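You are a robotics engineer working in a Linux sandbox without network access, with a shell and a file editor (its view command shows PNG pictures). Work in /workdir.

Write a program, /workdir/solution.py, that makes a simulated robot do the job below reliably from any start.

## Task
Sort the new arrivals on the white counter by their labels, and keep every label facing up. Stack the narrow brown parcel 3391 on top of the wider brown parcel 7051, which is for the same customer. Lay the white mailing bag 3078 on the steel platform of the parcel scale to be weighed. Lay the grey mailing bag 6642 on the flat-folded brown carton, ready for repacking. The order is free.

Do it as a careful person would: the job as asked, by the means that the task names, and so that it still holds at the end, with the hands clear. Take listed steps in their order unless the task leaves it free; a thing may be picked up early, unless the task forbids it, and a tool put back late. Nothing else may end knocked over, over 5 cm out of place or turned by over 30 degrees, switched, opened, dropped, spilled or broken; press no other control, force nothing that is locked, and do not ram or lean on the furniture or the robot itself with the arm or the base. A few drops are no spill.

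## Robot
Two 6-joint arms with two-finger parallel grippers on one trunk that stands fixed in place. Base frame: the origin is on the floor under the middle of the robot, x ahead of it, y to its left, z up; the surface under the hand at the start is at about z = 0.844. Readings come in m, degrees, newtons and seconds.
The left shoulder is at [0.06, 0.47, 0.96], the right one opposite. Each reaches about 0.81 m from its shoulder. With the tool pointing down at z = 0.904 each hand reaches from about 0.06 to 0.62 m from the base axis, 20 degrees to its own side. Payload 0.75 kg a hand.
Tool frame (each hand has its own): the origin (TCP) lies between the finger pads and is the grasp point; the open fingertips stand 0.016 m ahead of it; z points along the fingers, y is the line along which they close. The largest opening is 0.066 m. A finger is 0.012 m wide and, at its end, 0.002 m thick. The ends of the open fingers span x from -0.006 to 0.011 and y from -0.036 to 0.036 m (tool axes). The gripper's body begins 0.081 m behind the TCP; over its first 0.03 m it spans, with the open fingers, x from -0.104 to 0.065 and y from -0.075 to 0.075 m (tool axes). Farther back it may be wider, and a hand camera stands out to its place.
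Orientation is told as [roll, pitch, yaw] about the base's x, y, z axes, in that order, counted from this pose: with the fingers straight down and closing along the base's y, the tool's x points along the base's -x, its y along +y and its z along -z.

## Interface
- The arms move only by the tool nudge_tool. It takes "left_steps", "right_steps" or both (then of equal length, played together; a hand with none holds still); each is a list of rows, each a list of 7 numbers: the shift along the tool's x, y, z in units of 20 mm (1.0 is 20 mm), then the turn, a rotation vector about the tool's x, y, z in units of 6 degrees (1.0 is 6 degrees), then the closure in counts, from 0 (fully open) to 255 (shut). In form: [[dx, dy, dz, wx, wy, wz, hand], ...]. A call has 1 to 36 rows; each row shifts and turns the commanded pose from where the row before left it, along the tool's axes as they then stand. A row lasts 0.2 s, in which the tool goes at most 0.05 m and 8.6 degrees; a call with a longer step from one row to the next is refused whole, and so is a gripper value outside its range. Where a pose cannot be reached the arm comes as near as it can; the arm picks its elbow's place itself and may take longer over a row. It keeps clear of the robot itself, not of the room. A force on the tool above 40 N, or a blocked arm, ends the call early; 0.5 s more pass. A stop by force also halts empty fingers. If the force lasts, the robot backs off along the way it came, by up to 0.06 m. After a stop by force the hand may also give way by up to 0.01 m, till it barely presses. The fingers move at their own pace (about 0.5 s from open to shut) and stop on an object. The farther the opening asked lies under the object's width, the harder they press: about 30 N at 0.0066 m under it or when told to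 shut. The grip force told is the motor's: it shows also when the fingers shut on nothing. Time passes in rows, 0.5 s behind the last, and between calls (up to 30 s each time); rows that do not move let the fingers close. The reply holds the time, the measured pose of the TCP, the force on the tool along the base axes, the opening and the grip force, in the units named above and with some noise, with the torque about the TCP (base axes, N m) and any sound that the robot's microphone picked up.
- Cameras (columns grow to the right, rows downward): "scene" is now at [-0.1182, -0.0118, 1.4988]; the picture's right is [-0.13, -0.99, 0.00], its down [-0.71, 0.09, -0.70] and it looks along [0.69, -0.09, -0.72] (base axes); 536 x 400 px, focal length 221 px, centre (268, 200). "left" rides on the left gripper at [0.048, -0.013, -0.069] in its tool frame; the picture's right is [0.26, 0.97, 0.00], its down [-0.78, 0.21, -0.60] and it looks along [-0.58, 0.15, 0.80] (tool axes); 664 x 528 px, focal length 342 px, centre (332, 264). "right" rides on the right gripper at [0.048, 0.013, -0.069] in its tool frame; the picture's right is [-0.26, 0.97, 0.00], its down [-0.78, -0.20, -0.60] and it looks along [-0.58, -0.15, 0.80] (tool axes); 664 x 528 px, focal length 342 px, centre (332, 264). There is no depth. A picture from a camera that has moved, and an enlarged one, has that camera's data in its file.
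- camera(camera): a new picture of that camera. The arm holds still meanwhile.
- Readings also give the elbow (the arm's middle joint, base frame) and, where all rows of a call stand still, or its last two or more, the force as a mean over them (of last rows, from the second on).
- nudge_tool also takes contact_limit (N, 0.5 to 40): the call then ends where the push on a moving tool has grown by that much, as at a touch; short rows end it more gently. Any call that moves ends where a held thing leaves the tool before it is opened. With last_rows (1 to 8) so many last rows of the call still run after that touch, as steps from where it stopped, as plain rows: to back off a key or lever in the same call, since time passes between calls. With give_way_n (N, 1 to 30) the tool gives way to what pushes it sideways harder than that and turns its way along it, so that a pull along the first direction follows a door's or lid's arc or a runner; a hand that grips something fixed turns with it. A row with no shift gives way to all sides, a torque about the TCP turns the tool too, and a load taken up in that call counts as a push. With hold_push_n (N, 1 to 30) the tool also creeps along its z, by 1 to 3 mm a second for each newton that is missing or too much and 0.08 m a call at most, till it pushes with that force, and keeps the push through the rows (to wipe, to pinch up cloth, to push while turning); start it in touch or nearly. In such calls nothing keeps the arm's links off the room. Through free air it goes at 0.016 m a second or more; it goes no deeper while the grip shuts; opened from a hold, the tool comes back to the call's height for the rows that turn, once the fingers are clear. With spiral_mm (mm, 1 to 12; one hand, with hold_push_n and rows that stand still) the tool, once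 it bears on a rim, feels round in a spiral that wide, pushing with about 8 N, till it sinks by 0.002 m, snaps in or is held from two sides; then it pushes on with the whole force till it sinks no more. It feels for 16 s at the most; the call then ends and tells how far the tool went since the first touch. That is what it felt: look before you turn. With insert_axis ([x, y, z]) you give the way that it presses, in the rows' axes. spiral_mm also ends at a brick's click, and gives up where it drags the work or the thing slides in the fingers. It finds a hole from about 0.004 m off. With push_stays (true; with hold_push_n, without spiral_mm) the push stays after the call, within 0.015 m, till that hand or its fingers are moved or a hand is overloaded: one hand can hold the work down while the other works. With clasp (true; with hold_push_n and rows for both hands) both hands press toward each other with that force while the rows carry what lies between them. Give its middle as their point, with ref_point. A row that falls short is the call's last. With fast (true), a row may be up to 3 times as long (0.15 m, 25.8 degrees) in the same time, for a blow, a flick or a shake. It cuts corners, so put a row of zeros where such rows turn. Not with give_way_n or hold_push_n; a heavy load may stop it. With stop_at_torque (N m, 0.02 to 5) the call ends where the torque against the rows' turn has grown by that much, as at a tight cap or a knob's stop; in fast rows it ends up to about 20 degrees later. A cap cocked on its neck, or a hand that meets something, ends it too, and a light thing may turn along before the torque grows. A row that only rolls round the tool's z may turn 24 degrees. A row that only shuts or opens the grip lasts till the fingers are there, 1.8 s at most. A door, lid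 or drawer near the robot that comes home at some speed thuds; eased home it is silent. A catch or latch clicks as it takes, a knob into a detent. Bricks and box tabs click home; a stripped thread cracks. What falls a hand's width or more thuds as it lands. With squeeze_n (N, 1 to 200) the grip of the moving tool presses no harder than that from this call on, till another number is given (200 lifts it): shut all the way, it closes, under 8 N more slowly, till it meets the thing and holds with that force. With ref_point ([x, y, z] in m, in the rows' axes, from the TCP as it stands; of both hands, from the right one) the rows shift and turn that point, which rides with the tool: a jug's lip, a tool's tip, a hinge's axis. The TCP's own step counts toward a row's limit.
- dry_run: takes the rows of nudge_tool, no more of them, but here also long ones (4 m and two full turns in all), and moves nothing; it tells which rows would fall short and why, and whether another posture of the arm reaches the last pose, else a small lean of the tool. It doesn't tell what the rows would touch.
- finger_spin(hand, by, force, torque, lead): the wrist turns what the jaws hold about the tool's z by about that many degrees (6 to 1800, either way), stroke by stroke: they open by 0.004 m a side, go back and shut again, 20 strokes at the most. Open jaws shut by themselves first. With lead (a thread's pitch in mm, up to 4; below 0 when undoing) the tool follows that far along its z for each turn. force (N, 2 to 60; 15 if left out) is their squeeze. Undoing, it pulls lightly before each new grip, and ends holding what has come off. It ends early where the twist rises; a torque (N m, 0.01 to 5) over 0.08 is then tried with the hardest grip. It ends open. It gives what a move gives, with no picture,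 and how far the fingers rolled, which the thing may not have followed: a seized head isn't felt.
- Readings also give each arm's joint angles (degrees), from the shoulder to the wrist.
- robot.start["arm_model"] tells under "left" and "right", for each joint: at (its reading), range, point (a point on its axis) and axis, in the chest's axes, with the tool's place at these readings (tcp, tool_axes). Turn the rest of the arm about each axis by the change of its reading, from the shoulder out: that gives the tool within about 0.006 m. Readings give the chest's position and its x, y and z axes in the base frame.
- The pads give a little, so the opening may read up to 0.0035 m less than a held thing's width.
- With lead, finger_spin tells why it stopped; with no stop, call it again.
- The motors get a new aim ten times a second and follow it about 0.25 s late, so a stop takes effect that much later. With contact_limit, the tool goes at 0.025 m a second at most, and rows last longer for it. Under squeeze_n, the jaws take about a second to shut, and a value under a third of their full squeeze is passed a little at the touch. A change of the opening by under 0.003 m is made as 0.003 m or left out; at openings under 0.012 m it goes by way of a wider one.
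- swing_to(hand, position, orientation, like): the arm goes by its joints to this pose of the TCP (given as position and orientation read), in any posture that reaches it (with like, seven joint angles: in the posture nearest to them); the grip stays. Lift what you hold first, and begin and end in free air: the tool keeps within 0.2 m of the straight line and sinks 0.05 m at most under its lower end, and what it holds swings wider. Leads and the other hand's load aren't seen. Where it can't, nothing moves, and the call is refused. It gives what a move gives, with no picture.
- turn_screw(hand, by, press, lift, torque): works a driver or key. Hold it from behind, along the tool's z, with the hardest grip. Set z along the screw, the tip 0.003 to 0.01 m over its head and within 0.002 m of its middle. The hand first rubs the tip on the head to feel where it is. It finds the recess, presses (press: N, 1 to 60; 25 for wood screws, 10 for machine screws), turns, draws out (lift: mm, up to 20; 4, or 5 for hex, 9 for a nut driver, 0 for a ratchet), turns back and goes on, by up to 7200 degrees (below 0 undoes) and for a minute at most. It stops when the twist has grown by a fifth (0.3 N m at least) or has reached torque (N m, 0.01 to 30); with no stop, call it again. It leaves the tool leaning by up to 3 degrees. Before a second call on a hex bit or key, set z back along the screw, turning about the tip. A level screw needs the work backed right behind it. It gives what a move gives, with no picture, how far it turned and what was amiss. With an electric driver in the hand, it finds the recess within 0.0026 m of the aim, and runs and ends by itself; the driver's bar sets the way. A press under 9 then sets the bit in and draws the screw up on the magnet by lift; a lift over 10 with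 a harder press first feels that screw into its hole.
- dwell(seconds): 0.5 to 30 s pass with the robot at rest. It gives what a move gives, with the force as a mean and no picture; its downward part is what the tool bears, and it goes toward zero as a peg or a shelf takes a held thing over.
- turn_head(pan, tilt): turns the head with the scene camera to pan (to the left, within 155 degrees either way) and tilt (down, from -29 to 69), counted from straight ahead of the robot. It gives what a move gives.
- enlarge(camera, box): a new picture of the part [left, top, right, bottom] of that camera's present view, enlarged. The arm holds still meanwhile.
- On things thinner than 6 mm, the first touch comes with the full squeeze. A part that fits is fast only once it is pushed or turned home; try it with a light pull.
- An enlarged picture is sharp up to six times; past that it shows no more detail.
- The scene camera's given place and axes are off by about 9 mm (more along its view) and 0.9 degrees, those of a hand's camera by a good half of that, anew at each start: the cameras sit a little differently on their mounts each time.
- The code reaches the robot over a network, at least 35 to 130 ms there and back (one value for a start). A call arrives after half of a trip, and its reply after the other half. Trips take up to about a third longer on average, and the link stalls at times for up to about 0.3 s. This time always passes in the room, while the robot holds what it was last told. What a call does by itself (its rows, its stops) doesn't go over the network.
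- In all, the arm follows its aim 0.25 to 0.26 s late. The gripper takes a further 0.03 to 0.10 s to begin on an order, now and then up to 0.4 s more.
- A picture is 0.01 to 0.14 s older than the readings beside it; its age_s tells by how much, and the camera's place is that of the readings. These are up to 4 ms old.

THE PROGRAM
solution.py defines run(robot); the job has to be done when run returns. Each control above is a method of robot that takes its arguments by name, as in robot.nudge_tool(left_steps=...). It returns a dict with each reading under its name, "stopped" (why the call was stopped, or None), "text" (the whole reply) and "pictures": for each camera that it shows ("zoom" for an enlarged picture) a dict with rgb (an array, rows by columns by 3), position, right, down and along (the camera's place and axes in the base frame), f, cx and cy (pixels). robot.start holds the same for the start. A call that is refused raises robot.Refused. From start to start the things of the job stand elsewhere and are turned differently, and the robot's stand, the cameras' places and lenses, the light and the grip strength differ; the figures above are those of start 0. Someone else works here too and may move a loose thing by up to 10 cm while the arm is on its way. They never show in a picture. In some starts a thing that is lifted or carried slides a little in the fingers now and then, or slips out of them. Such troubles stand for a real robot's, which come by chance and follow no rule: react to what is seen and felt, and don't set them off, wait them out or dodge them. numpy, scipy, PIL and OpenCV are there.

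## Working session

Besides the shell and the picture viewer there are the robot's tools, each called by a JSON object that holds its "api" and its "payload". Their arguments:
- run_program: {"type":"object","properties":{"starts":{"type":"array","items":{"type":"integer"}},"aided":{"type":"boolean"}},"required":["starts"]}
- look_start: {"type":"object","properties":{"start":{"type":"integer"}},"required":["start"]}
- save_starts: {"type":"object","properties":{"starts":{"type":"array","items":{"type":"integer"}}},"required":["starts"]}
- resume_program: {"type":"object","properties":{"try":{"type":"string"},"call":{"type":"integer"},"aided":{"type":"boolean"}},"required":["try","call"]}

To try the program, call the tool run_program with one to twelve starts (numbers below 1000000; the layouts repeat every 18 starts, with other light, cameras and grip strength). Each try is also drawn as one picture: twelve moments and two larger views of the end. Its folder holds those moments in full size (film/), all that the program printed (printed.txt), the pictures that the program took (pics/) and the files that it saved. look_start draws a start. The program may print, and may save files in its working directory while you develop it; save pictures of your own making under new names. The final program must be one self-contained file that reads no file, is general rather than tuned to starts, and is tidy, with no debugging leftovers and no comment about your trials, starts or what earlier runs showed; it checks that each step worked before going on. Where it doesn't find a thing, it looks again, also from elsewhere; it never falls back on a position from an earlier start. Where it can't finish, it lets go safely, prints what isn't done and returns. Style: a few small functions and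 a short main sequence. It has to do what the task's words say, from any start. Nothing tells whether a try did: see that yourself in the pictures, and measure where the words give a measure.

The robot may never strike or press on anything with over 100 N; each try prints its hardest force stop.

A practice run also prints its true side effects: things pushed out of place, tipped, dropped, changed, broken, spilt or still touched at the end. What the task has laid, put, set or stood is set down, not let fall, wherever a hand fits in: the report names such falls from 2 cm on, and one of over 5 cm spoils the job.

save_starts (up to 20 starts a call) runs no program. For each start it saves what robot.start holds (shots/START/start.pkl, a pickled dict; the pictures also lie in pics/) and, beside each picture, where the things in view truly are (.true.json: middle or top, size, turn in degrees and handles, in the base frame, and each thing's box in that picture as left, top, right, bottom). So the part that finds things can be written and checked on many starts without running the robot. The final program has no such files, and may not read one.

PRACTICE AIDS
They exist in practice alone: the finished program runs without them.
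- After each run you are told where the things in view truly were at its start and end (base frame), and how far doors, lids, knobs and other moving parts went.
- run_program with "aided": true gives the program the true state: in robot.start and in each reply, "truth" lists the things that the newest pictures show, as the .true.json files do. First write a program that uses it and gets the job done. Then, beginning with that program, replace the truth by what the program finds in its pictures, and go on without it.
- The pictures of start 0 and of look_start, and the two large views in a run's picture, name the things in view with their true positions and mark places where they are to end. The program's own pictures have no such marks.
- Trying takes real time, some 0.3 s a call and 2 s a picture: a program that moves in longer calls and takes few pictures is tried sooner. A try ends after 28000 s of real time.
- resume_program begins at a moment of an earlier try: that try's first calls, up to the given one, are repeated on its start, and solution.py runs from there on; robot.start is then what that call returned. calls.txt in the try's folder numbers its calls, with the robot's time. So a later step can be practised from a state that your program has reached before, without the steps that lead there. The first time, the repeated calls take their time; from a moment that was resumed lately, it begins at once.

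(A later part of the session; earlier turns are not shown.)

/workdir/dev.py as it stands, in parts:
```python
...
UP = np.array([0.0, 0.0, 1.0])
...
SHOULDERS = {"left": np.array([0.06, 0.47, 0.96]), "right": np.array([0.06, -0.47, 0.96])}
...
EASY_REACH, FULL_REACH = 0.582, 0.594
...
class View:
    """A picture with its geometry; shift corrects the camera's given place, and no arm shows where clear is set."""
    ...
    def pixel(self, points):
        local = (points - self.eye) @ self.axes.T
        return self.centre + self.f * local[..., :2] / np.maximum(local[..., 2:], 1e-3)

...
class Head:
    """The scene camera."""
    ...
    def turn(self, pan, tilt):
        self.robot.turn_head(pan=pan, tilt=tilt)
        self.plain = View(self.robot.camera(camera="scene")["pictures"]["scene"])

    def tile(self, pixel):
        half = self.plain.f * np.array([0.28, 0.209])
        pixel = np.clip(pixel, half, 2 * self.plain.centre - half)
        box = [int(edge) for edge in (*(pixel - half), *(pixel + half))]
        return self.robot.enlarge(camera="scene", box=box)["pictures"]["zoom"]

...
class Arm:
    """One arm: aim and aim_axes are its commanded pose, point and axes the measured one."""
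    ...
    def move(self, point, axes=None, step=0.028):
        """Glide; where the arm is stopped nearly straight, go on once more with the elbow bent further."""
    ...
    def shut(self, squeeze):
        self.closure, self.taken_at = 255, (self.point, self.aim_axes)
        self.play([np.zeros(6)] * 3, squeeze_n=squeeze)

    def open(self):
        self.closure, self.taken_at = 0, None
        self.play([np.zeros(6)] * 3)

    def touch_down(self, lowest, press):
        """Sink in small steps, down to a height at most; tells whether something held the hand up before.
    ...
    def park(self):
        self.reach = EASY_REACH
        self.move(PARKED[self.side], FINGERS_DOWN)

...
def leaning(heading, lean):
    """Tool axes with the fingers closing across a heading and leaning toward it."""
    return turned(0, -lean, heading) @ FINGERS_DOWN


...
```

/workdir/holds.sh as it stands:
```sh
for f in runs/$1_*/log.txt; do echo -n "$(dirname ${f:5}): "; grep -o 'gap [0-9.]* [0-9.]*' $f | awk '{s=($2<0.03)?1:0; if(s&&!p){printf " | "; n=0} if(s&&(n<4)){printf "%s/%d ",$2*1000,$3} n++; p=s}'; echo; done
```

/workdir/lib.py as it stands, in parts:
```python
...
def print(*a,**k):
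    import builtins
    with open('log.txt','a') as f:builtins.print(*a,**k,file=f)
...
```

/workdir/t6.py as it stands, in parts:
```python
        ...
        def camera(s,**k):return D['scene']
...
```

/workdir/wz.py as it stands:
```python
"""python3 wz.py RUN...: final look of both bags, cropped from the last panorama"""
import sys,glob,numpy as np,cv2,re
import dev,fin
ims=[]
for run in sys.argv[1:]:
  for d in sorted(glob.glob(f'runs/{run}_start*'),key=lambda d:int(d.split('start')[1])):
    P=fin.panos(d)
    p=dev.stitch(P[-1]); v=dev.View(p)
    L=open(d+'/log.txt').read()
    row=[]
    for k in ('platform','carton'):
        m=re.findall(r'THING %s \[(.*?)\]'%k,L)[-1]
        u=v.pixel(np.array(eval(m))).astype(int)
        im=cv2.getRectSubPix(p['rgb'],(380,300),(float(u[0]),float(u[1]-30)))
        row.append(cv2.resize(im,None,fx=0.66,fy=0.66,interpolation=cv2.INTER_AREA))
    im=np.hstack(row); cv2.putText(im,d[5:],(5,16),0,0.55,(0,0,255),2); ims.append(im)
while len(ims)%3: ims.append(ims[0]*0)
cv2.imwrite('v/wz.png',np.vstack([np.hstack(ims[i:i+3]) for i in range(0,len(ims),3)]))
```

{"api": "run_program", "payload": {"starts": [50004,50005,50006,50007,50008,50011,50013,50014,50015,50016,50018,50019]}}

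```text
start 50004: the program ran to its end; ended at 143 s after 132 calls; force stops 0; side effects: none; picture: runs/040_start50004/film.png
truly, at the start (base frame, m): parcel middle [0.368, -0.059, 0.881], turned 175.0 degrees; parcel middle [0.557, -0.042, 0.891], turned -128.0 degrees; mailing bag middle [0.624, 0.198, 0.854]; scale platform top [0.399, 0.23, 0.888], turned -90.0 degrees; mailing bag middle [0.641, -0.33, 0.857]; flat-folded carton middle [0.38, -0.37, 0.847], turned -90.0 degrees; scale tare key middle [0.254, 0.15, 0.877], slid to -0.0 (shut 0.0, open 0.002); parcel scale middle [0.37, 0.23, 0.866], turned -90.0 degrees; scale power switch middle [0.255, 0.315, 0.879], turned to 12.0 degrees (shut -12.0, open 12.0)
truly, at the end (base frame, m): parcel middle [0.564, -0.043, 0.976], turned -132.0 degrees; parcel middle [0.557, -0.042, 0.891], turned -128.0 degrees; mailing bag middle [0.404, 0.227, 0.91]; scale platform top [0.399, 0.23, 0.888], turned -90.0 degrees; mailing bag middle [0.376, -0.358, 0.876]; flat-folded carton middle [0.38, -0.37, 0.847], turned -90.0 degrees; scale power switch middle [0.255, 0.315, 0.879], turned to 12.0 degrees (shut -12.0, open 12.0); parcel scale middle [0.37, 0.23, 0.866], turned -90.0 degrees; scale tare key middle [0.254, 0.15, 0.877], slid to -0.0 (shut 0.0, open 0.002)
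truly, parts that move: scale tare key slides from 0 (shut) to 2 (open) mm: -0 at the start, -0 to -0 on the way, -0 at the end; scale power switch turns from -12 (shut) to 12 (open) degrees: 12 at the start, 12 to 12 on the way, 12 at the end
All sorted.

start 50005: the program ran to its end; ended at 153 s after 144 calls; force stops 0; side effects: none; picture: runs/040_start50005/film.png
truly, at the start (base frame, m): parcel middle [0.466, 0.11, 0.881], turned -46.0 degrees; parcel middle [0.679, 0.057, 0.891], turned -68.0 degrees; mailing bag middle [0.624, 0.299, 0.854]; scale platform top [0.399, 0.33, 0.888], turned -90.0 degrees; mailing bag middle [0.638, -0.232, 0.855]; flat-folded carton middle [0.396, -0.331, 0.847], turned -77.0 degrees; scale tare key middle [0.254, 0.25, 0.877], slid to -0.0 (shut 0.0, open 0.002); parcel scale middle [0.37, 0.33, 0.866], turned -90.0 degrees; scale power switch middle [0.255, 0.415, 0.879], turned to 12.0 degrees (shut -12.0, open 12.0)
truly, at the end (base frame, m): parcel middle [0.681, 0.064, 0.976], turned -123.0 degrees; parcel middle [0.679, 0.057, 0.891], turned -68.0 degrees; mailing bag middle [0.398, 0.334, 0.912]; scale platform top [0.399, 0.33, 0.888], turned -90.0 degrees; mailing bag middle [0.394, -0.321, 0.871]; flat-folded carton middle [0.396, -0.331, 0.847], turned -77.0 degrees; scale power switch middle [0.255, 0.415, 0.879], turned to 12.0 degrees (shut -12.0, open 12.0); parcel scale middle [0.37, 0.33, 0.866], turned -90.0 degrees; scale tare key middle [0.254, 0.25, 0.877], slid to -0.0 (shut 0.0, open 0.002)
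truly, parts that move: scale tare key slides from 0 (shut) to 2 (open) mm: -0 at the start, -0 to -0 on the way, -0 at the end; scale power switch turns from -12 (shut) to 12 (open) degrees: 12 at the start, 12 to 12 on the way, 12 at the end
All sorted.

start 50006: the program ran to its end; ended at 141 s after 133 calls; force stops 0; side effects: none; picture: runs/040_start50006/film.png
truly, at the start (base frame, m): parcel middle [0.309, -0.114, 0.881], turned 157.0 degrees; parcel middle [0.531, -0.09, 0.891], turned 164.0 degrees; mailing bag middle [0.624, 0.149, 0.854]; scale platform top [0.399, 0.18, 0.888], turned -90.0 degrees; mailing bag middle [0.638, -0.382, 0.855]; flat-folded carton middle [0.413, -0.419, 0.847], turned -85.0 degrees; scale tare key middle [0.254, 0.1, 0.877], slid to -0.0 (shut 0.0, open 0.002); parcel scale middle [0.37, 0.18, 0.866], turned -90.0 degrees; scale power switch middle [0.255, 0.265, 0.879], turned to 12.0 degrees (shut -12.0, open 12.0)
truly, at the end (base frame, m): parcel middle [0.537, -0.09, 0.976], turned 165.0 degrees; parcel middle [0.531, -0.09, 0.891], turned 164.0 degrees; mailing bag middle [0.401, 0.179, 0.91]; mailing bag middle [0.442, -0.409, 0.881]; flat-folded carton middle [0.413, -0.419, 0.847], turned -85.0 degrees; scale power switch middle [0.255, 0.265, 0.879], turned to 12.0 degrees (shut -12.0, open 12.0); parcel scale middle [0.37, 0.18, 0.866], turned -90.0 degrees; scale tare key middle [0.254, 0.1, 0.877], slid to -0.0 (shut 0.0, open 0.002)
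truly, parts that move: scale tare key slides from 0 (shut) to 2 (open) mm: -0 at the start, -0 to -0 on the way, -0 at the end; scale power switch turns from -12 (shut) to 12 (open) degrees: 12 at the start, 12 to 12 on the way, 12 at the end
All sorted.

start 50007: the program ran to its end; ended at 150 s after 138 calls; force stops 0; side effects: none; picture: runs/040_start50007/film.png
truly, at the start (base frame, m): parcel middle [0.308, 0.119, 0.881], turned -46.0 degrees; parcel middle [0.656, 0.138, 0.891], turned 90.0 degrees; mailing bag middle [0.624, 0.348, 0.854]; scale platform top [0.399, 0.38, 0.888], turned -90.0 degrees; mailing bag middle [0.639, -0.184, 0.854]; flat-folded carton middle [0.421, -0.277, 0.847], turned 114.0 degrees; scale tare key middle [0.254, 0.3, 0.877], slid to -0.0 (shut 0.0, open 0.002); parcel scale middle [0.37, 0.38, 0.866], turned -90.0 degrees; scale power switch middle [0.255, 0.465, 0.879], turned to 12.0 degrees (shut -12.0, open 12.0)
truly, at the end (base frame, m): parcel middle [0.652, 0.129, 0.976], turned 73.0 degrees; parcel middle [0.656, 0.138, 0.891], turned 90.0 degrees; mailing bag middle [0.408, 0.382, 0.917]; scale platform top [0.399, 0.38, 0.888], turned -90.0 degrees; mailing bag middle [0.425, -0.266, 0.878]; flat-folded carton middle [0.421, -0.277, 0.847], turned 114.0 degrees; scale power switch middle [0.255, 0.465, 0.879], turned to 12.0 degrees (shut -12.0, open 12.0); parcel scale middle [0.37, 0.38, 0.866], turned -90.0 degrees; scale tare key middle [0.254, 0.3, 0.877], slid to -0.0 (shut 0.0, open 0.002)
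truly, parts that move: scale tare key slides from 0 (shut) to 2 (open) mm: -0 at the start, -0 to -0 on the way, -0 at the end; scale power switch turns from -12 (shut) to 12 (open) degrees: 12 at the start, 12 to 12 on the way, 12 at the end
All sorted.

start 50008: the program ran to its end; ended at 170 s after 159 calls; force stops 0; side effects: none; picture: runs/040_start50008/film.png
truly, at the start (base frame, m): parcel middle [0.396, -0.112, 0.881], turned 135.0 degrees; parcel middle [0.592, -0.085, 0.891], turned -172.0 degrees; mailing bag middle [0.624, 0.149, 0.854]; scale platform top [0.399, 0.18, 0.888], turned -90.0 degrees; mailing bag middle [0.641, -0.38, 0.857]; flat-folded carton middle [0.38, -0.42, 0.847], turned -90.0 degrees; scale tare key middle [0.254, 0.1, 0.877], slid to -0.0 (shut 0.0, open 0.002); parcel scale middle [0.37, 0.18, 0.866], turned -90.0 degrees; scale power switch middle [0.255, 0.265, 0.879], turned to 12.0 degrees (shut -12.0, open 12.0)
truly, at the end (base frame, m): parcel middle [0.592, -0.089, 0.976], turned 146.0 degrees; parcel middle [0.592, -0.085, 0.891], turned -172.0 degrees; mailing bag middle [0.399, 0.183, 0.906]; scale platform top [0.399, 0.18, 0.888], turned -90.0 degrees; mailing bag middle [0.367, -0.41, 0.885]; flat-folded carton middle [0.38, -0.42, 0.847], turned -90.0 degrees; scale power switch middle [0.255, 0.265, 0.879], turned to 12.0 degrees (shut -12.0, open 12.0); parcel scale middle [0.37, 0.18, 0.866], turned -90.0 degrees; scale tare key middle [0.254, 0.1, 0.877], slid to -0.0 (shut 0.0, open 0.002)
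truly, parts that move: scale tare key slides from 0 (shut) to 2 (open) mm: -0 at the start, -0 to -0 on the way, -0 at the end; scale power switch turns from -12 (shut) to 12 (open) degrees: 12 at the start, 12 to 12 on the way, 12 at the end
Looking again: the narrow parcel is not under the hand
All sorted.

start 50011: the program ran to its end; ended at 148 s after 133 calls; force stops 0; side effects: none; picture: runs/040_start50011/film.png
truly, at the start (base frame, m): parcel middle [0.403, 0.067, 0.881], turned -96.0 degrees; parcel middle [0.655, 0.071, 0.891], turned 1.0 degrees; mailing bag middle [0.624, 0.299, 0.854]; scale platform top [0.399, 0.33, 0.888], turned -90.0 degrees; mailing bag middle [0.638, -0.232, 0.855]; flat-folded carton middle [0.392, -0.323, 0.847], turned -94.0 degrees; scale tare key middle [0.254, 0.25, 0.877], slid to -0.0 (shut 0.0, open 0.002); parcel scale middle [0.37, 0.33, 0.866], turned -90.0 degrees; scale power switch middle [0.255, 0.415, 0.879], turned to 12.0 degrees (shut -12.0, open 12.0)
truly, at the end (base frame, m): parcel middle [0.654, 0.076, 0.976], turned -140.0 degrees; parcel middle [0.655, 0.071, 0.891], turned 1.0 degrees; mailing bag middle [0.407, 0.343, 0.907]; scale platform top [0.399, 0.33, 0.888], turned -90.0 degrees; mailing bag middle [0.408, -0.308, 0.876]; flat-folded carton middle [0.392, -0.323, 0.847], turned -94.0 degrees; scale power switch middle [0.255, 0.415, 0.879], turned to 12.0 degrees (shut -12.0, open 12.0); parcel scale middle [0.37, 0.33, 0.866], turned -90.0 degrees; scale tare key middle [0.254, 0.25, 0.877], slid to -0.0 (shut 0.0, open 0.002)
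truly, parts that move: scale tare key slides from 0 (shut) to 2 (open) mm: -0 at the start, -0 to -0 on the way, -0 at the end; scale power switch turns from -12 (shut) to 12 (open) degrees: 12 at the start, 12 to 12 on the way, 12 at the end
All sorted.

start 50013: the program ran to its end; ended at 155 s after 136 calls; force stops 0; side effects: none; picture: runs/040_start50013/film.png
truly, at the start (base frame, m): parcel middle [0.395, 0.002, 0.881], turned -148.0 degrees; parcel middle [0.649, 0.04, 0.891], turned 95.0 degrees; mailing bag middle [0.624, 0.249, 0.854]; scale platform top [0.399, 0.28, 0.888], turned -90.0 degrees; mailing bag middle [0.638, -0.282, 0.855]; flat-folded carton middle [0.4, -0.317, 0.847], turned 93.0 degrees; scale tare key middle [0.254, 0.2, 0.877], slid to -0.0 (shut 0.0, open 0.002); parcel scale middle [0.37, 0.28, 0.866], turned -90.0 degrees; scale power switch middle [0.255, 0.365, 0.879], turned to 12.0 degrees (shut -12.0, open 12.0)
truly, at the end (base frame, m): parcel middle [0.644, 0.048, 0.976], turned -124.0 degrees; parcel middle [0.649, 0.04, 0.891], turned 95.0 degrees; mailing bag middle [0.409, 0.264, 0.912]; scale platform top [0.399, 0.28, 0.888], turned -90.0 degrees; mailing bag middle [0.434, -0.324, 0.877]; flat-folded carton middle [0.4, -0.317, 0.847], turned 93.0 degrees; scale power switch middle [0.255, 0.365, 0.879], turned to 12.0 degrees (shut -12.0, open 12.0); parcel scale middle [0.37, 0.28, 0.866], turned -90.0 degrees; scale tare key middle [0.254, 0.2, 0.877], slid to -0.0 (shut 0.0, open 0.002)
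truly, parts that move: scale tare key slides from 0 (shut) to 2 (open) mm: -0 at the start, -0 to -0 on the way, -0 at the end; scale power switch turns from -12 (shut) to 12 (open) degrees: 12 at the start, 12 to 12 on the way, 12 at the end
All sorted.

start 50014: the program ran to its end; ended at 152 s after 140 calls; force stops 0; side effects: none; picture: runs/040_start50014/film.png
truly, at the start (base frame, m): parcel middle [0.322, 0.017, 0.881], turned -62.0 degrees; parcel middle [0.623, 0.003, 0.891], turned 114.0 degrees; mailing bag middle [0.624, 0.249, 0.854]; scale platform top [0.399, 0.28, 0.888], turned -90.0 degrees; mailing bag middle [0.639, -0.285, 0.855]; flat-folded carton middle [0.427, -0.333, 0.847], turned -91.0 degrees; scale tare key middle [0.254, 0.2, 0.877], slid to -0.0 (shut 0.0, open 0.002); parcel scale middle [0.37, 0.28, 0.866], turned -90.0 degrees; scale power switch middle [0.255, 0.365, 0.879], turned to 12.0 degrees (shut -12.0, open 12.0)
truly, at the end (base frame, m): parcel middle [0.627, 0.016, 0.976], turned -124.0 degrees; parcel middle [0.623, 0.003, 0.891], turned 114.0 degrees; mailing bag middle [0.411, 0.28, 0.905]; scale platform top [0.399, 0.28, 0.888], turned -90.0 degrees; mailing bag middle [0.444, -0.294, 0.88]; flat-folded carton middle [0.427, -0.333, 0.847], turned -91.0 degrees; scale power switch middle [0.255, 0.365, 0.879], turned to 12.0 degrees (shut -12.0, open 12.0); parcel scale middle [0.37, 0.28, 0.866], turned -90.0 degrees; scale tare key middle [0.254, 0.2, 0.877], slid to -0.0 (shut 0.0, open 0.002)
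truly, parts that move: scale tare key slides from 0 (shut) to 2 (open) mm: -0 at the start, -0 to -0 on the way, -0 at the end; scale power switch turns from -12 (shut) to 12 (open) degrees: 12 at the start, 12 to 12 on the way, 12 at the end
All sorted.

start 50015: the program ran to its end; ended at 176 s after 150 calls; force stops 0; side effects: none; picture: runs/040_start50015/film.png
truly, at the start (base frame, m): parcel middle [0.321, 0.032, 0.881], turned 0.0 degrees; parcel middle [0.555, 0.028, 0.891], turned -75.0 degrees; mailing bag middle [0.624, 0.248, 0.854]; scale platform top [0.399, 0.28, 0.888], turned -90.0 degrees; mailing bag middle [0.641, -0.28, 0.857]; flat-folded carton middle [0.38, -0.32, 0.847], turned -90.0 degrees; scale tare key middle [0.254, 0.2, 0.877], slid to -0.0 (shut 0.0, open 0.002); parcel scale middle [0.37, 0.28, 0.866], turned -90.0 degrees; scale power switch middle [0.255, 0.365, 0.879], turned to 12.0 degrees (shut -12.0, open 12.0)
truly, at the end (base frame, m): parcel middle [0.551, 0.025, 0.976], turned 68.0 degrees; parcel middle [0.555, 0.028, 0.891], turned -75.0 degrees; mailing bag middle [0.404, 0.286, 0.91]; mailing bag middle [0.365, -0.31, 0.885]; flat-folded carton middle [0.38, -0.32, 0.847], turned -90.0 degrees; scale power switch middle [0.255, 0.365, 0.879], turned to 12.0 degrees (shut -12.0, open 12.0); parcel scale middle [0.37, 0.28, 0.866], turned -90.0 degrees; scale tare key middle [0.254, 0.2, 0.877], slid to -0.0 (shut 0.0, open 0.002)
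truly, parts that move: scale tare key slides from 0 (shut) to 2 (open) mm: -0 at the start, -0 to -0 on the way, -0 at the end; scale power switch turns from -12 (shut) to 12 (open) degrees: 12 at the start, 12 to 12 on the way, 12 at the end
All sorted.

start 50016: the program ran to its end; ended at 189 s after 169 calls; force stops 0; side effects: none; picture: runs/040_start50016/film.png
truly, at the start (base frame, m): parcel middle [0.321, 0.046, 0.881], turned 17.0 degrees; parcel middle [0.575, 0.01, 0.891], turned -125.0 degrees; mailing bag middle [0.624, 0.248, 0.854]; scale platform top [0.399, 0.28, 0.888], turned -90.0 degrees; mailing bag middle [0.638, -0.282, 0.855]; flat-folded carton middle [0.412, -0.315, 0.847], turned 95.0 degrees; scale tare key middle [0.254, 0.2, 0.877], slid to -0.0 (shut 0.0, open 0.002); parcel scale middle [0.37, 0.28, 0.866], turned -90.0 degrees; scale power switch middle [0.255, 0.365, 0.879], turned to 12.0 degrees (shut -12.0, open 12.0)
truly, at the end (base frame, m): parcel middle [0.579, 0.011, 0.976], turned 56.0 degrees; parcel middle [0.575, 0.01, 0.891], turned -125.0 degrees; mailing bag middle [0.401, 0.277, 0.911]; mailing bag middle [0.408, -0.304, 0.876]; flat-folded carton middle [0.412, -0.315, 0.847], turned 95.0 degrees; scale power switch middle [0.255, 0.365, 0.879], turned to 12.0 degrees (shut -12.0, open 12.0); parcel scale middle [0.37, 0.28, 0.866], turned -90.0 degrees; scale tare key middle [0.254, 0.2, 0.877], slid to -0.0 (shut 0.0, open 0.002)
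truly, parts that move: scale tare key slides from 0 (shut) to 2 (open) mm: -0 at the start, -0 to -0 on the way, -0 at the end; scale power switch turns from -12 (shut) to 12 (open) degrees: 12 at the start, 12 to 12 on the way, 12 at the end
Looking again: the narrow parcel is not under the hand
All sorted.

start 50018: the program ran to its end; ended at 161 s after 137 calls; force stops 0; side effects: none; picture: runs/040_start50018/film.png
truly, at the start (base frame, m): parcel middle [0.317, 0.005, 0.881], turned -75.0 degrees; parcel middle [0.55, 0.024, 0.891], turned 98.0 degrees; mailing bag middle [0.624, 0.249, 0.854]; scale platform top [0.399, 0.28, 0.888], turned -90.0 degrees; mailing bag middle [0.638, -0.282, 0.855]; flat-folded carton middle [0.368, -0.382, 0.847], turned 91.0 degrees; scale tare key middle [0.254, 0.2, 0.877], slid to -0.0 (shut 0.0, open 0.002); parcel scale middle [0.37, 0.28, 0.866], turned -90.0 degrees; scale power switch middle [0.255, 0.365, 0.879], turned to 12.0 degrees (shut -12.0, open 12.0)
truly, at the end (base frame, m): parcel middle [0.555, 0.025, 0.976], turned -49.0 degrees; parcel middle [0.55, 0.024, 0.891], turned 98.0 degrees; mailing bag middle [0.399, 0.272, 0.906]; scale platform top [0.399, 0.28, 0.888], turned -90.0 degrees; mailing bag middle [0.376, -0.377, 0.875]; flat-folded carton middle [0.368, -0.382, 0.847], turned 91.0 degrees; scale power switch middle [0.255, 0.365, 0.879], turned to 12.0 degrees (shut -12.0, open 12.0); parcel scale middle [0.37, 0.28, 0.866], turned -90.0 degrees; scale tare key middle [0.254, 0.2, 0.877], slid to -0.0 (shut 0.0, open 0.002)
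truly, parts that move: scale tare key slides from 0 (shut) to 2 (open) mm: -0 at the start, -0 to -0 on the way, -0 at the end; scale power switch turns from -12 (shut) to 12 (open) degrees: 12 at the start, 12 to 12 on the way, 12 at the end
All sorted.

start 50019: the program ran to its end; ended at 161 s after 134 calls; force stops 0; side effects: none; picture: runs/040_start50019/film.png
truly, at the start (base frame, m): parcel middle [0.398, 0.061, 0.881], turned -33.0 degrees; parcel middle [0.656, 0.034, 0.891], turned 74.0 degrees; mailing bag middle [0.624, 0.248, 0.854]; scale platform top [0.399, 0.28, 0.888], turned -90.0 degrees; mailing bag middle [0.638, -0.282, 0.855]; flat-folded carton middle [0.407, -0.285, 0.847], turned -84.0 degrees; scale tare key middle [0.254, 0.2, 0.877], slid to -0.0 (shut 0.0, open 0.002); parcel scale middle [0.37, 0.28, 0.866], turned -90.0 degrees; scale power switch middle [0.255, 0.365, 0.879], turned to 12.0 degrees (shut -12.0, open 12.0)
truly, at the end (base frame, m): parcel middle [0.649, 0.039, 0.976], turned 57.0 degrees; parcel middle [0.656, 0.034, 0.891], turned 74.0 degrees; mailing bag middle [0.384, 0.27, 0.911]; mailing bag middle [0.405, -0.293, 0.875]; flat-folded carton middle [0.407, -0.285, 0.847], turned -84.0 degrees; scale power switch middle [0.255, 0.365, 0.879], turned to 12.0 degrees (shut -12.0, open 12.0); parcel scale middle [0.37, 0.28, 0.866], turned -90.0 degrees; scale tare key middle [0.254, 0.2, 0.877], slid to -0.0 (shut 0.0, open 0.002)
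truly, parts that move: scale tare key slides from 0 (shut) to 2 (open) mm: -0 at the start, -0 to -0 on the way, -0 at the end; scale power switch turns from -12 (shut) to 12 (open) degrees: 12 at the start, 12 to 12 on the way, 12 at the end
All sorted.
```

```bash
cd /workdir && python3 wz.py 040; bash holds.sh 040; for s in 50008 50016; do echo $s; grep -E "THING narrow|SETBACK" runs/040_start$s/log.txt | cut -c1-80 | head -3; done
```

```text
040_start50004:  | 10.7/29 9.9/27 10/27 10/27  | 7.3/22 3.2/9 3.2/9 3.2/9 
040_start50005:  | 10.5/24 10.1/24 9.7/24 9.7/23  | 14.4/22 13.3/21 12.9/19 12.9/20 
040_start50006:  | 16.8/21 11.5/21 11.5/21 11.5/21  | 12.6/24 11.5/23 11.2/21 11.5/22 
040_start50007:  | 21/31 10.4/30 8.4/32 2.7/12  | 20.2/31 11.9/33 12/32 12/33 
040_start50008:  | 10.6/30 10.3/29 10.3/29 10.3/29  | 9.5/33 9.1/33 9.5/32 8.7/32 
040_start50011:  | 9.6/28 9/26 9/26 9/25  | 14.3/28 13.9/27 13/23 9.3/29 
040_start50013:  | 11.4/30 9.9/26 9.9/25 9.9/26  | 13.3/31 12.9/31 12.9/30 12.5/29 
040_start50014:  | 12.2/26 11.8/24 11.8/25 11.8/25  | 11.4/27 9.3/21 9.4/20 9.1/20 
040_start50015:  | 20.7/22 19.3/19 18.5/17 12.1/20  | 14.8/19 13.7/17 13.7/17 13.1/15 
040_start50016:  | 12.2/24 11.4/21 11.4/22 11/20  | 13.3/25 11.8/22 11/20 11.4/20 
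040_start50018:  | 19.2/27 18.2/24 18.4/24 17.8/24  | 14/28 11/20 11/20 11.6/22 
040_start50019:  | 15.7/28 8.5/23 9.2/25 8.8/25  | 14/27 13.7/26 13.5/26 13.1/25 
50008
THING narrow [0.3995, -0.114, 0.918] -135.6462
SETBACK the narrow parcel is not under the hand
THING narrow [0.3921, -0.0536, 0.918] -134.7854
50016
THING narrow [0.3335, 0.0487, 0.918] 107.1535
SETBACK the narrow parcel is not under the hand
THING narrow [0.2874, -0.024, 0.918] 107.7827
```

View /workdir/v/wz.png

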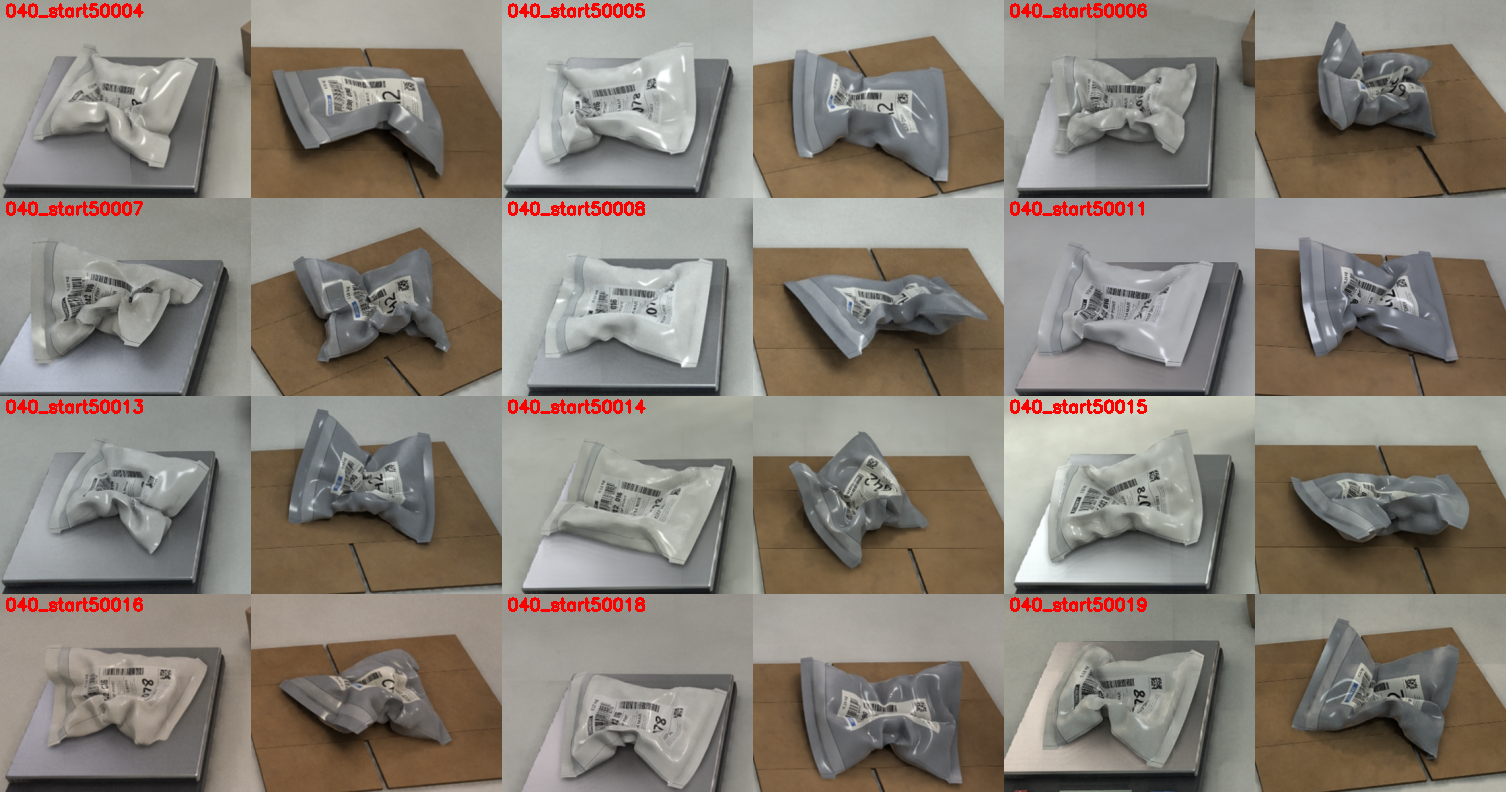

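```bash
cd /workdir && python3 - <<'E'
import cv2
im=cv2.imread('runs/040_start50015/film.png'); print(im.shape)
E
ls runs/040_start50015/film; tail -32 runs/040_start50015/log.txt | grep -E "^  r|bag|pinch|target" | cut -c1-200
```

```text
(1000, 1280, 3)
00_0s.png
01_14s.png
02_29s.png
03_45s.png
04_61s.png
05_74s.png
06_92s.png
07_102s.png
08_127s.png
09_146s.png
10_165s.png
11_176s.png
  r 147.4 aim [0.5972, -0.285, 0.858] err [1.1, 1.5, 6.4] [0.7, -0.2, -0.3] F [2.5, 0.3, 5.3] gap 0.0661 0.1 q [18, 50, 0, 48, 3, 80, -74]  
  r 148.3 aim [0.5972, -0.285, 0.854] err [2.3, 2.0, 8.3] [0.8, -0.5, -0.3] F [8.7, 2.3, 9.3] gap 0.0659 0.2 q [18, 50, 0, 48, 4, 80, -74]  
  r 149.1 aim [0.5972, -0.285, 0.85] err [3.1, 2.4, 11.9] [0.9, -0.8, -0.2] F [6.9, 2.1, 10.4] gap 0.0659 0.0 q [18, 50, 0, 48, 4, 79, -74]  
  r 150.1 aim [0.5972, -0.285, 0.846] err [5.0, 3.4, 15.2] [1.1, -1.4, -0.1] F [17.1, 5.1, 14.3] gap 0.0661 0.3 q [18, 50, 0, 49, 4, 79, -74]  
  r 152.4 aim [0.5972, -0.285, 0.846] err [5.1, 2.9, 15.9] [1.2, -1.6, -0.3] F [7.1, 0.8, 12.4] gap 0.0148 19.5 q [18, 50, 0, 49, 4, 78, -74]  
  r 156.3 aim [0.5503, -0.3003, 1.03] err [3.2, 2.8, -19.7] [0.1, 2.0, 0.3] F [16.2, 7.0, -0.2] gap 0.0137 17.6 q [18, 38, 0, 43, 4, 100, -73]  
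  r 158.6 aim [0.4252, -0.3156, 1.02] err [3.7, 1.0, -7.4] [0.3, 1.3, 0.3] F [16.6, 5.4, 4.1] gap 0.0137 17.6 q [21, 8, 0, 89, 4, 83, -71]  
target [0.3794, -0.3271, 0.85] glance [0.3794, -0.3267, 0.85] 89.8218
  r 160.7 aim [0.4152, -0.3159, 0.98] err [1.6, 0.5, -6.5] [0.1, 1.4, -0.1] F [16.1, 5.1, 1.6] gap 0.0131 15.5 q [22, 8, 0, 97, 4, 76, -70]  
  r 163.2 aim [0.3322, -0.3177, 0.928] err [1.5, 0.9, -3.3] [0.4, 0.6, 0.1] F [12.1, 4.8, -0.8] gap 0.0112 21.5 q [24, 4, 0, 113, 8, 74, -70]  
  r 164.6 aim [0.3582, -0.3171, 0.89] err [-4.7, 3.0, 1.3] [0.4, 0.3, -0.0] F [-12.9, -5.4, 0.9] gap 0.0115 22.1 q [23, 10, 0, 112, 8, 68, -71]  
  r 166.7 aim [0.3582, -0.3171, 0.89] err [-3.7, 2.9, 0.8] [0.4, 0.2, 0.1] F [6.1, 2.4, 2.1] gap 0.0661 0.0 q [23, 10, 0, 112, 8, 68, -72]  
  r 168.4 aim [0.3582, -0.3171, 1.01] err [-1.3, 0.5, -10.5] [0.0, 1.4, 0.3] F [-0.4, 1.4, -7.7] gap 0.0661 0.1 q [23, 4, 0, 98, 8, 90, -69]  
  r 173.3 aim [0.27, -0.47, 1.12] err [0.9, -0.4, -7.1] [1.0, 1.1, 0.6] F [1.7, 0.6, -8.0] gap 0.0661 0.0 q [-1, -26, 0, 105, 1, 102, -1]  
```

View /workdir/runs/040_start50015/film.png

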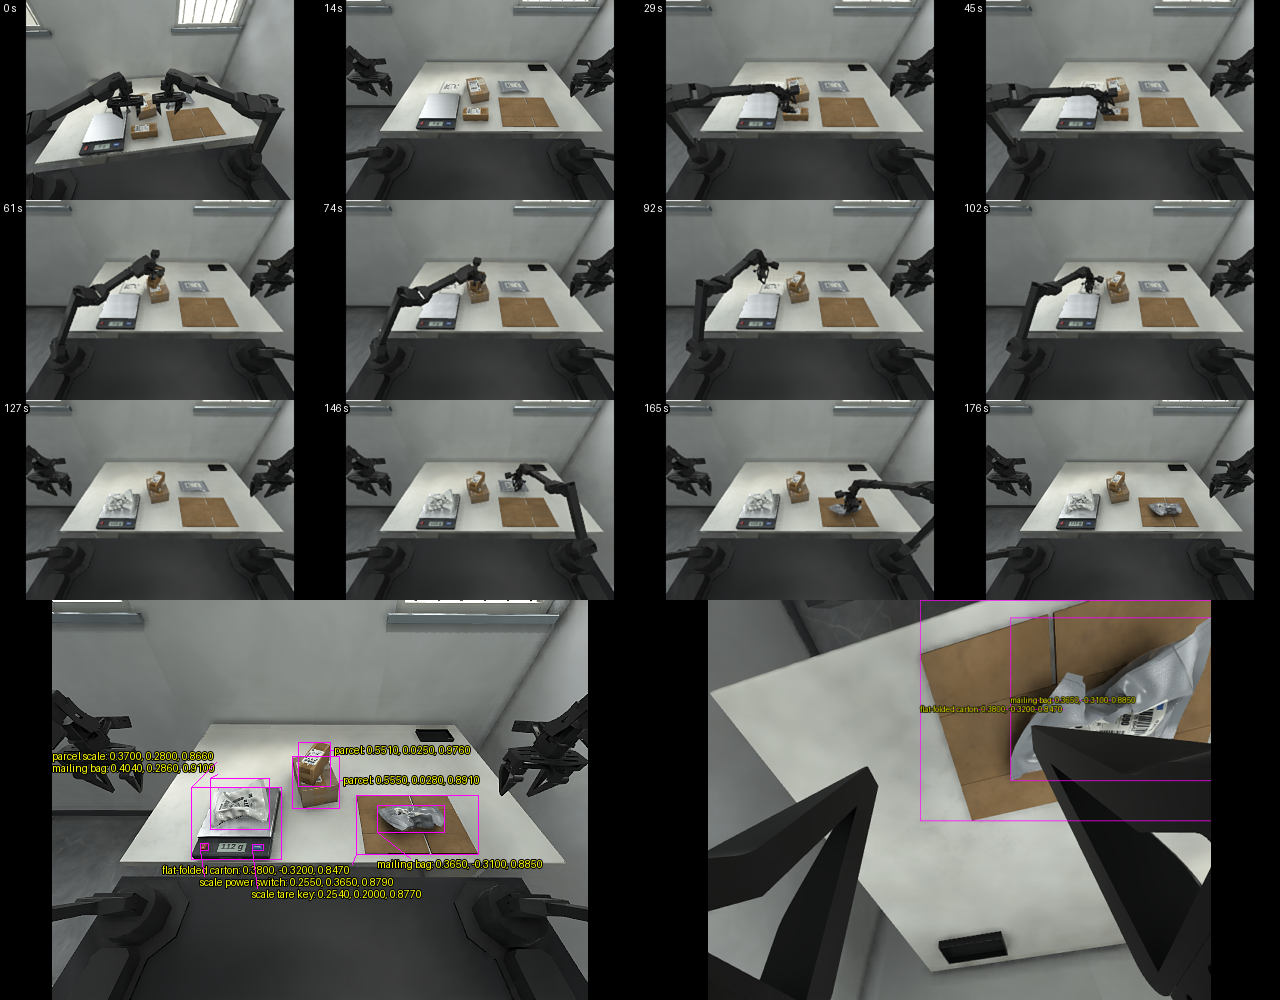

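```bash
cd /workdir && tail -30 runs/040_start50015/calls.txt | cut -c1-150; cat mk.sh; cat q5.py | head -50
```

```text
121 140.2 s enlarge
122 140.4 s camera
123 141.7 s nudge_tool
124 143.0 s nudge_tool
125 144.8 s nudge_tool
126 145.7 s nudge_tool
127 146.5 s nudge_tool
128 147.4 s nudge_tool
129 148.3 s nudge_tool
130 149.1 s nudge_tool
131 150.1 s nudge_tool
132 152.4 s nudge_tool
133 156.3 s nudge_tool
134 158.6 s nudge_tool
135 158.7 s enlarge
136 160.7 s nudge_tool
137 163.2 s nudge_tool
138 164.6 s nudge_tool
139 166.7 s nudge_tool
140 168.4 s nudge_tool
141 169.2 s nudge_tool
142 173.3 s nudge_tool
143 174.5 s turn_head
144 174.7 s camera
145 174.8 s enlarge
146 175.0 s enlarge
147 175.2 s enlarge
148 175.3 s enlarge
149 175.5 s enlarge
150 175.7 s enlarge
#!/bin/bash
cat lib.py $1 > solution.py
def carry(arm,bag,g,name,dx,path,sq=20):
    outward = bearing(bag.point - SHOULDERS[arm.side])
    inward = direction(outward + wrapped(bag.yaw - outward, 180))
    across = np.cross(UP,inward);across*=np.sign(across[0])
    p=bag.point + dx*across
    axes = pinching_axes(arm.side, p-0.02*UP, bearing(inward))
    point = p - FINGERTIP[0, 2] * axes[:, 2] * [1, 1, 0]
    arm.move(point + 0.12 * UP, axes);arm.move(point + 0.05 * UP, step=0.015)
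    arm.move(np.array([*point[:2], COUNTER + 0.025]), step=0.01)
    arm.touch_down(COUNTER - 0.01, 0.012)
    b0=np.array([*bag.point[:2],COUNTER])
    arm.closure, arm.taken_at = 255, (arm.point, arm.aim_axes)
    arm.play([np.zeros(6)] * 3, squeeze_n=sq)
    res(arm,b0,name+' shut')
    pinch, axes = arm.aim, arm.aim_axes
    arm.move(np.array([*pinch[:2], g[2] + path[0][1]+0.01]), axes, 0.012)
    goal = g + (pinch - bag.point) * [1, 1, 0]
    for i,(x,h,t) in enumerate(path):
        arm.move(goal+h*UP+x*across,turned(0,t,0)@axes,0.018 if i==0 else 0.012)
        if i==0:res(arm,g,name+' over',g+0.07*UP+0.05*X,130)
    res(arm,g,name+' down',w=120)
    arm.open()
    arm.move(arm.aim + 0.12 * UP);arm.park();res(arm,g,name+' laid',w=120)
S=[(0.11,0.17,0),(0.10,0.125,0),(0.07,0.085,0),(0.035,0.055,0),(0.0,0.04,0)]
A=[(0.08,0.17,0),(0.07,0.135,0),(-0.015,0.085,12),(0.018,0.04,12)]
V={24:dict(dx=-0.062,path=S),25:dict(dx=-0.056,path=A),26:dict(dx=-0.044,path=A)}
def trial(arm,bag,g,k):
    v=int(os.getcwd().split('start')[1])//1000
    carry(arm,bag,g,'V%d'%v,**V[v])
```

```bash
cd /workdir && cat > r1.py <<'E'

def mkarms(robot):
    pics={s:robot.camera(camera=s)["pictures"][s] for s in SHOULDERS}
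    robot.start["pictures"]=pics
    return {s:Arm(robot,s) for s in SHOULDERS}
def side(arms,p,name):
    a=arms['left']; a.reach=FULL_REACH
    a.move(np.array([0.3,0.1,1.12]),leaning(-90,45)); a.move(np.array([p[0],p[1]+0.22,0.91]),leaning(-90,48))
    pic=a.robot.camera(camera='left')["pictures"]['left']
    v=View(pic)
    x,z=np.meshgrid(np.arange(-0.14,0.14,0.0006),np.arange(0.12,-0.05,-0.0006))
    P=np.dstack([p[0]+x,np.full_like(x,p[1]),0.85+z])
    im=cv2.remap(pic['rgb'],v.pixel(P).astype(np.float32),None,cv2.INTER_LINEAR)
    cv2.imwrite(name+'.png',im[...,::-1])
    a.move(np.array([0.3,0.1,1.12]),leaning(-90,45));a.park()
def top(robot,p,name):
    h=Head(robot);h.turn(0,47);t=h.tile(h.plain.pixel(p));cv2.imwrite(name+'.png',t['rgb'][...,::-1])
def run(robot):
    arms=mkarms(robot);a=arms['right'];a.closure=255
    p=a.point*[1,1,0]+[0.02,0,0.87]
    VARIANT(a)
    a.move(a.aim+0.12*UP);a.park()
    top(robot,p,'top');side(arms,p,'side')
def A(a):
    a.open()
def B(a):
    a.move(a.aim-0.012*UP,step=0.008);a.touch_down(0.85,0.008);print(a.point);a.open()
def C(a):
    a.open();a.move(a.aim+0.06*UP);a.move(a.aim-[0.02,0,0]);a.shut(20);a.move(a.aim-0.06*UP,step=0.01);a.touch_down(0.85,0.008);print(a.point)
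E
cat > mkp.sh <<'E'
#!/bin/bash
(cat dev.py $1; echo "VARIANT=$2") > solution.py
E
chmod +x mkp.sh; ./mkp.sh r1.py A
```

```text
(no output)
```

{"api": "resume_program", "payload": {"try": "040_start50015", "call": 138}}

```text
start 50015: the program ran to its end; ended at 189 s after 13 calls; force stops 0; side effects: none; picture: runs/041_start50015/film.png
truly, at the start (base frame, m): parcel middle [0.321, 0.032, 0.881], turned 0.0 degrees; parcel middle [0.555, 0.028, 0.891], turned -75.0 degrees; mailing bag middle [0.624, 0.248, 0.854]; scale platform top [0.399, 0.28, 0.888], turned -90.0 degrees; mailing bag middle [0.641, -0.28, 0.857]; flat-folded carton middle [0.38, -0.32, 0.847], turned -90.0 degrees; scale tare key middle [0.254, 0.2, 0.877], slid to -0.0 (shut 0.0, open 0.002); parcel scale middle [0.37, 0.28, 0.866], turned -90.0 degrees; scale power switch middle [0.255, 0.365, 0.879], turned to 12.0 degrees (shut -12.0, open 12.0)
truly, at the end (base frame, m): parcel middle [0.551, 0.025, 0.976], turned 68.0 degrees; parcel middle [0.555, 0.028, 0.891], turned -75.0 degrees; mailing bag middle [0.404, 0.286, 0.91]; mailing bag middle [0.365, -0.315, 0.883]; flat-folded carton middle [0.38, -0.32, 0.847], turned -90.0 degrees; scale power switch middle [0.255, 0.365, 0.879], turned to 12.0 degrees (shut -12.0, open 12.0); parcel scale middle [0.37, 0.28, 0.866], turned -90.0 degrees; scale tare key middle [0.254, 0.2, 0.877], slid to -0.0 (shut 0.0, open 0.002)
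truly, parts that move: scale tare key slides from 0 (shut) to 2 (open) mm: -0 at the start, -0 to -0 on the way, -0 at the end; scale power switch turns from -12 (shut) to 12 (open) degrees: 12 at the start, 12 to 12 on the way, 12 at the end
```

```bash
cd /workdir && cat > ts.py <<'E'
import sys,glob,cv2,numpy as np
rows=[]
for r in sys.argv[1:]:
    for d in sorted(glob.glob(f'runs/{r}_*')):
        a,b=cv2.imread(d+'/top.png'),cv2.imread(d+'/side.png')
        h=b.shape[0]; a=a[a.shape[0]//6:-a.shape[0]//6]; a=cv2.resize(a,(a.shape[1]*h//a.shape[0],h),interpolation=cv2.INTER_AREA)[:,90:-90]
        im=np.hstack([a,b]); cv2.putText(im,d[5:],(5,16),0,0.55,(0,0,255),2); rows.append(im)
if len(rows)%2: rows.append(rows[0]*0)
cv2.imwrite('v/a.png',np.vstack([np.hstack(rows[i:i+2]) for i in range(0,len(rows),2)]))
E
python3 ts.py 041
```

```text
(no output)
```

View /workdir/v/a.png

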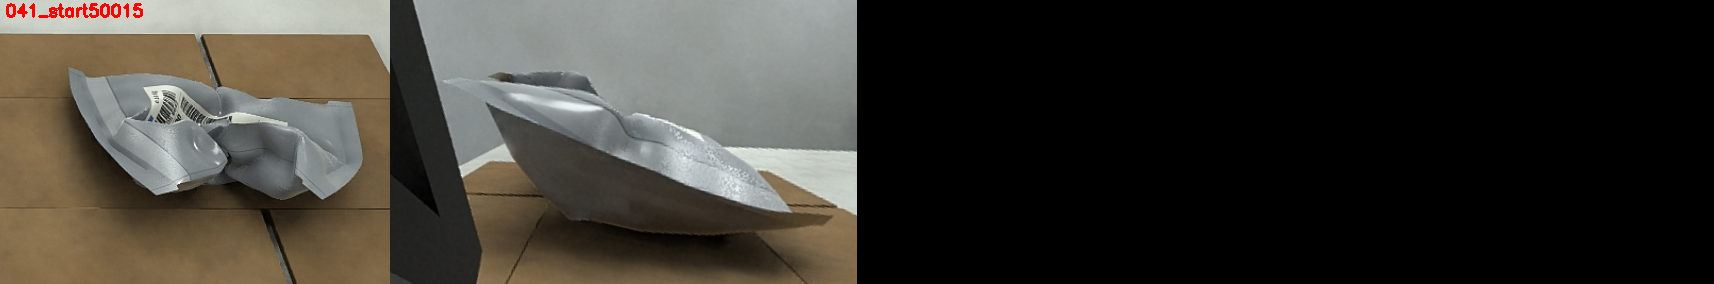

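```bash
cd /workdir && ./mkp.sh r1.py B
```

```text
(no output)
```

{"api": "resume_program", "payload": {"try": "040_start50015", "call": 138}}

```text
start 50015: the program ran to its end; ended at 194 s after 18 calls; force stops 0; side effects: none; picture: runs/042_start50015/film.png
truly, at the start (base frame, m): parcel middle [0.321, 0.032, 0.881], turned 0.0 degrees; parcel middle [0.555, 0.028, 0.891], turned -75.0 degrees; mailing bag middle [0.624, 0.248, 0.854]; scale platform top [0.399, 0.28, 0.888], turned -90.0 degrees; mailing bag middle [0.641, -0.28, 0.857]; flat-folded carton middle [0.38, -0.32, 0.847], turned -90.0 degrees; scale tare key middle [0.254, 0.2, 0.877], slid to -0.0 (shut 0.0, open 0.002); parcel scale middle [0.37, 0.28, 0.866], turned -90.0 degrees; scale power switch middle [0.255, 0.365, 0.879], turned to 12.0 degrees (shut -12.0, open 12.0)
truly, at the end (base frame, m): parcel middle [0.551, 0.025, 0.976], turned 68.0 degrees; parcel middle [0.555, 0.028, 0.891], turned -75.0 degrees; mailing bag middle [0.404, 0.286, 0.91]; mailing bag middle [0.379, -0.316, 0.877]; flat-folded carton middle [0.38, -0.32, 0.847], turned -90.0 degrees; scale power switch middle [0.255, 0.365, 0.879], turned to 12.0 degrees (shut -12.0, open 12.0); parcel scale middle [0.37, 0.28, 0.866], turned -90.0 degrees; scale tare key middle [0.254, 0.2, 0.877], slid to -0.0 (shut 0.0, open 0.002)
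truly, parts that move: scale tare key slides from 0 (shut) to 2 (open) mm: -0 at the start, -0 to -0 on the way, -0 at the end; scale power switch turns from -12 (shut) to 12 (open) degrees: 12 at the start, 12 to 12 on the way, 12 at the end
[ 0.3617 -0.3117  0.8732]
```

```bash
cd /workdir && ./mkp.sh r1.py C
```

```text
(no output)
```

{"api": "resume_program", "payload": {"try": "040_start50015", "call": 138}}

```text
start 50015: the program ran to its end; ended at 203 s after 26 calls; force stops 0; side effects: none; picture: runs/043_start50015/film.png
truly, at the start (base frame, m): parcel middle [0.321, 0.032, 0.881], turned 0.0 degrees; parcel middle [0.555, 0.028, 0.891], turned -75.0 degrees; mailing bag middle [0.624, 0.248, 0.854]; scale platform top [0.399, 0.28, 0.888], turned -90.0 degrees; mailing bag middle [0.641, -0.28, 0.857]; flat-folded carton middle [0.38, -0.32, 0.847], turned -90.0 degrees; scale tare key middle [0.254, 0.2, 0.877], slid to -0.0 (shut 0.0, open 0.002); parcel scale middle [0.37, 0.28, 0.866], turned -90.0 degrees; scale power switch middle [0.255, 0.365, 0.879], turned to 12.0 degrees (shut -12.0, open 12.0)
truly, at the end (base frame, m): parcel middle [0.551, 0.025, 0.976], turned 68.0 degrees; parcel middle [0.555, 0.028, 0.891], turned -75.0 degrees; mailing bag middle [0.404, 0.286, 0.91]; mailing bag middle [0.391, -0.334, 0.876]; flat-folded carton middle [0.379, -0.32, 0.847], turned -90.0 degrees; scale power switch middle [0.255, 0.365, 0.879], turned to 12.0 degrees (shut -12.0, open 12.0); parcel scale middle [0.37, 0.28, 0.866], turned -90.0 degrees; scale tare key middle [0.254, 0.2, 0.877], slid to -0.0 (shut 0.0, open 0.002)
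truly, parts that move: scale tare key slides from 0 (shut) to 2 (open) mm: -0 at the start, -0 to -0 on the way, -0 at the end; scale power switch turns from -12 (shut) to 12 (open) degrees: 12 at the start, 12 to 12 on the way, 12 at the end
[ 0.3411 -0.3136  0.8664]
```

```bash
cd /workdir && python3 ts.py 042 043
```

```text
(no output)
```

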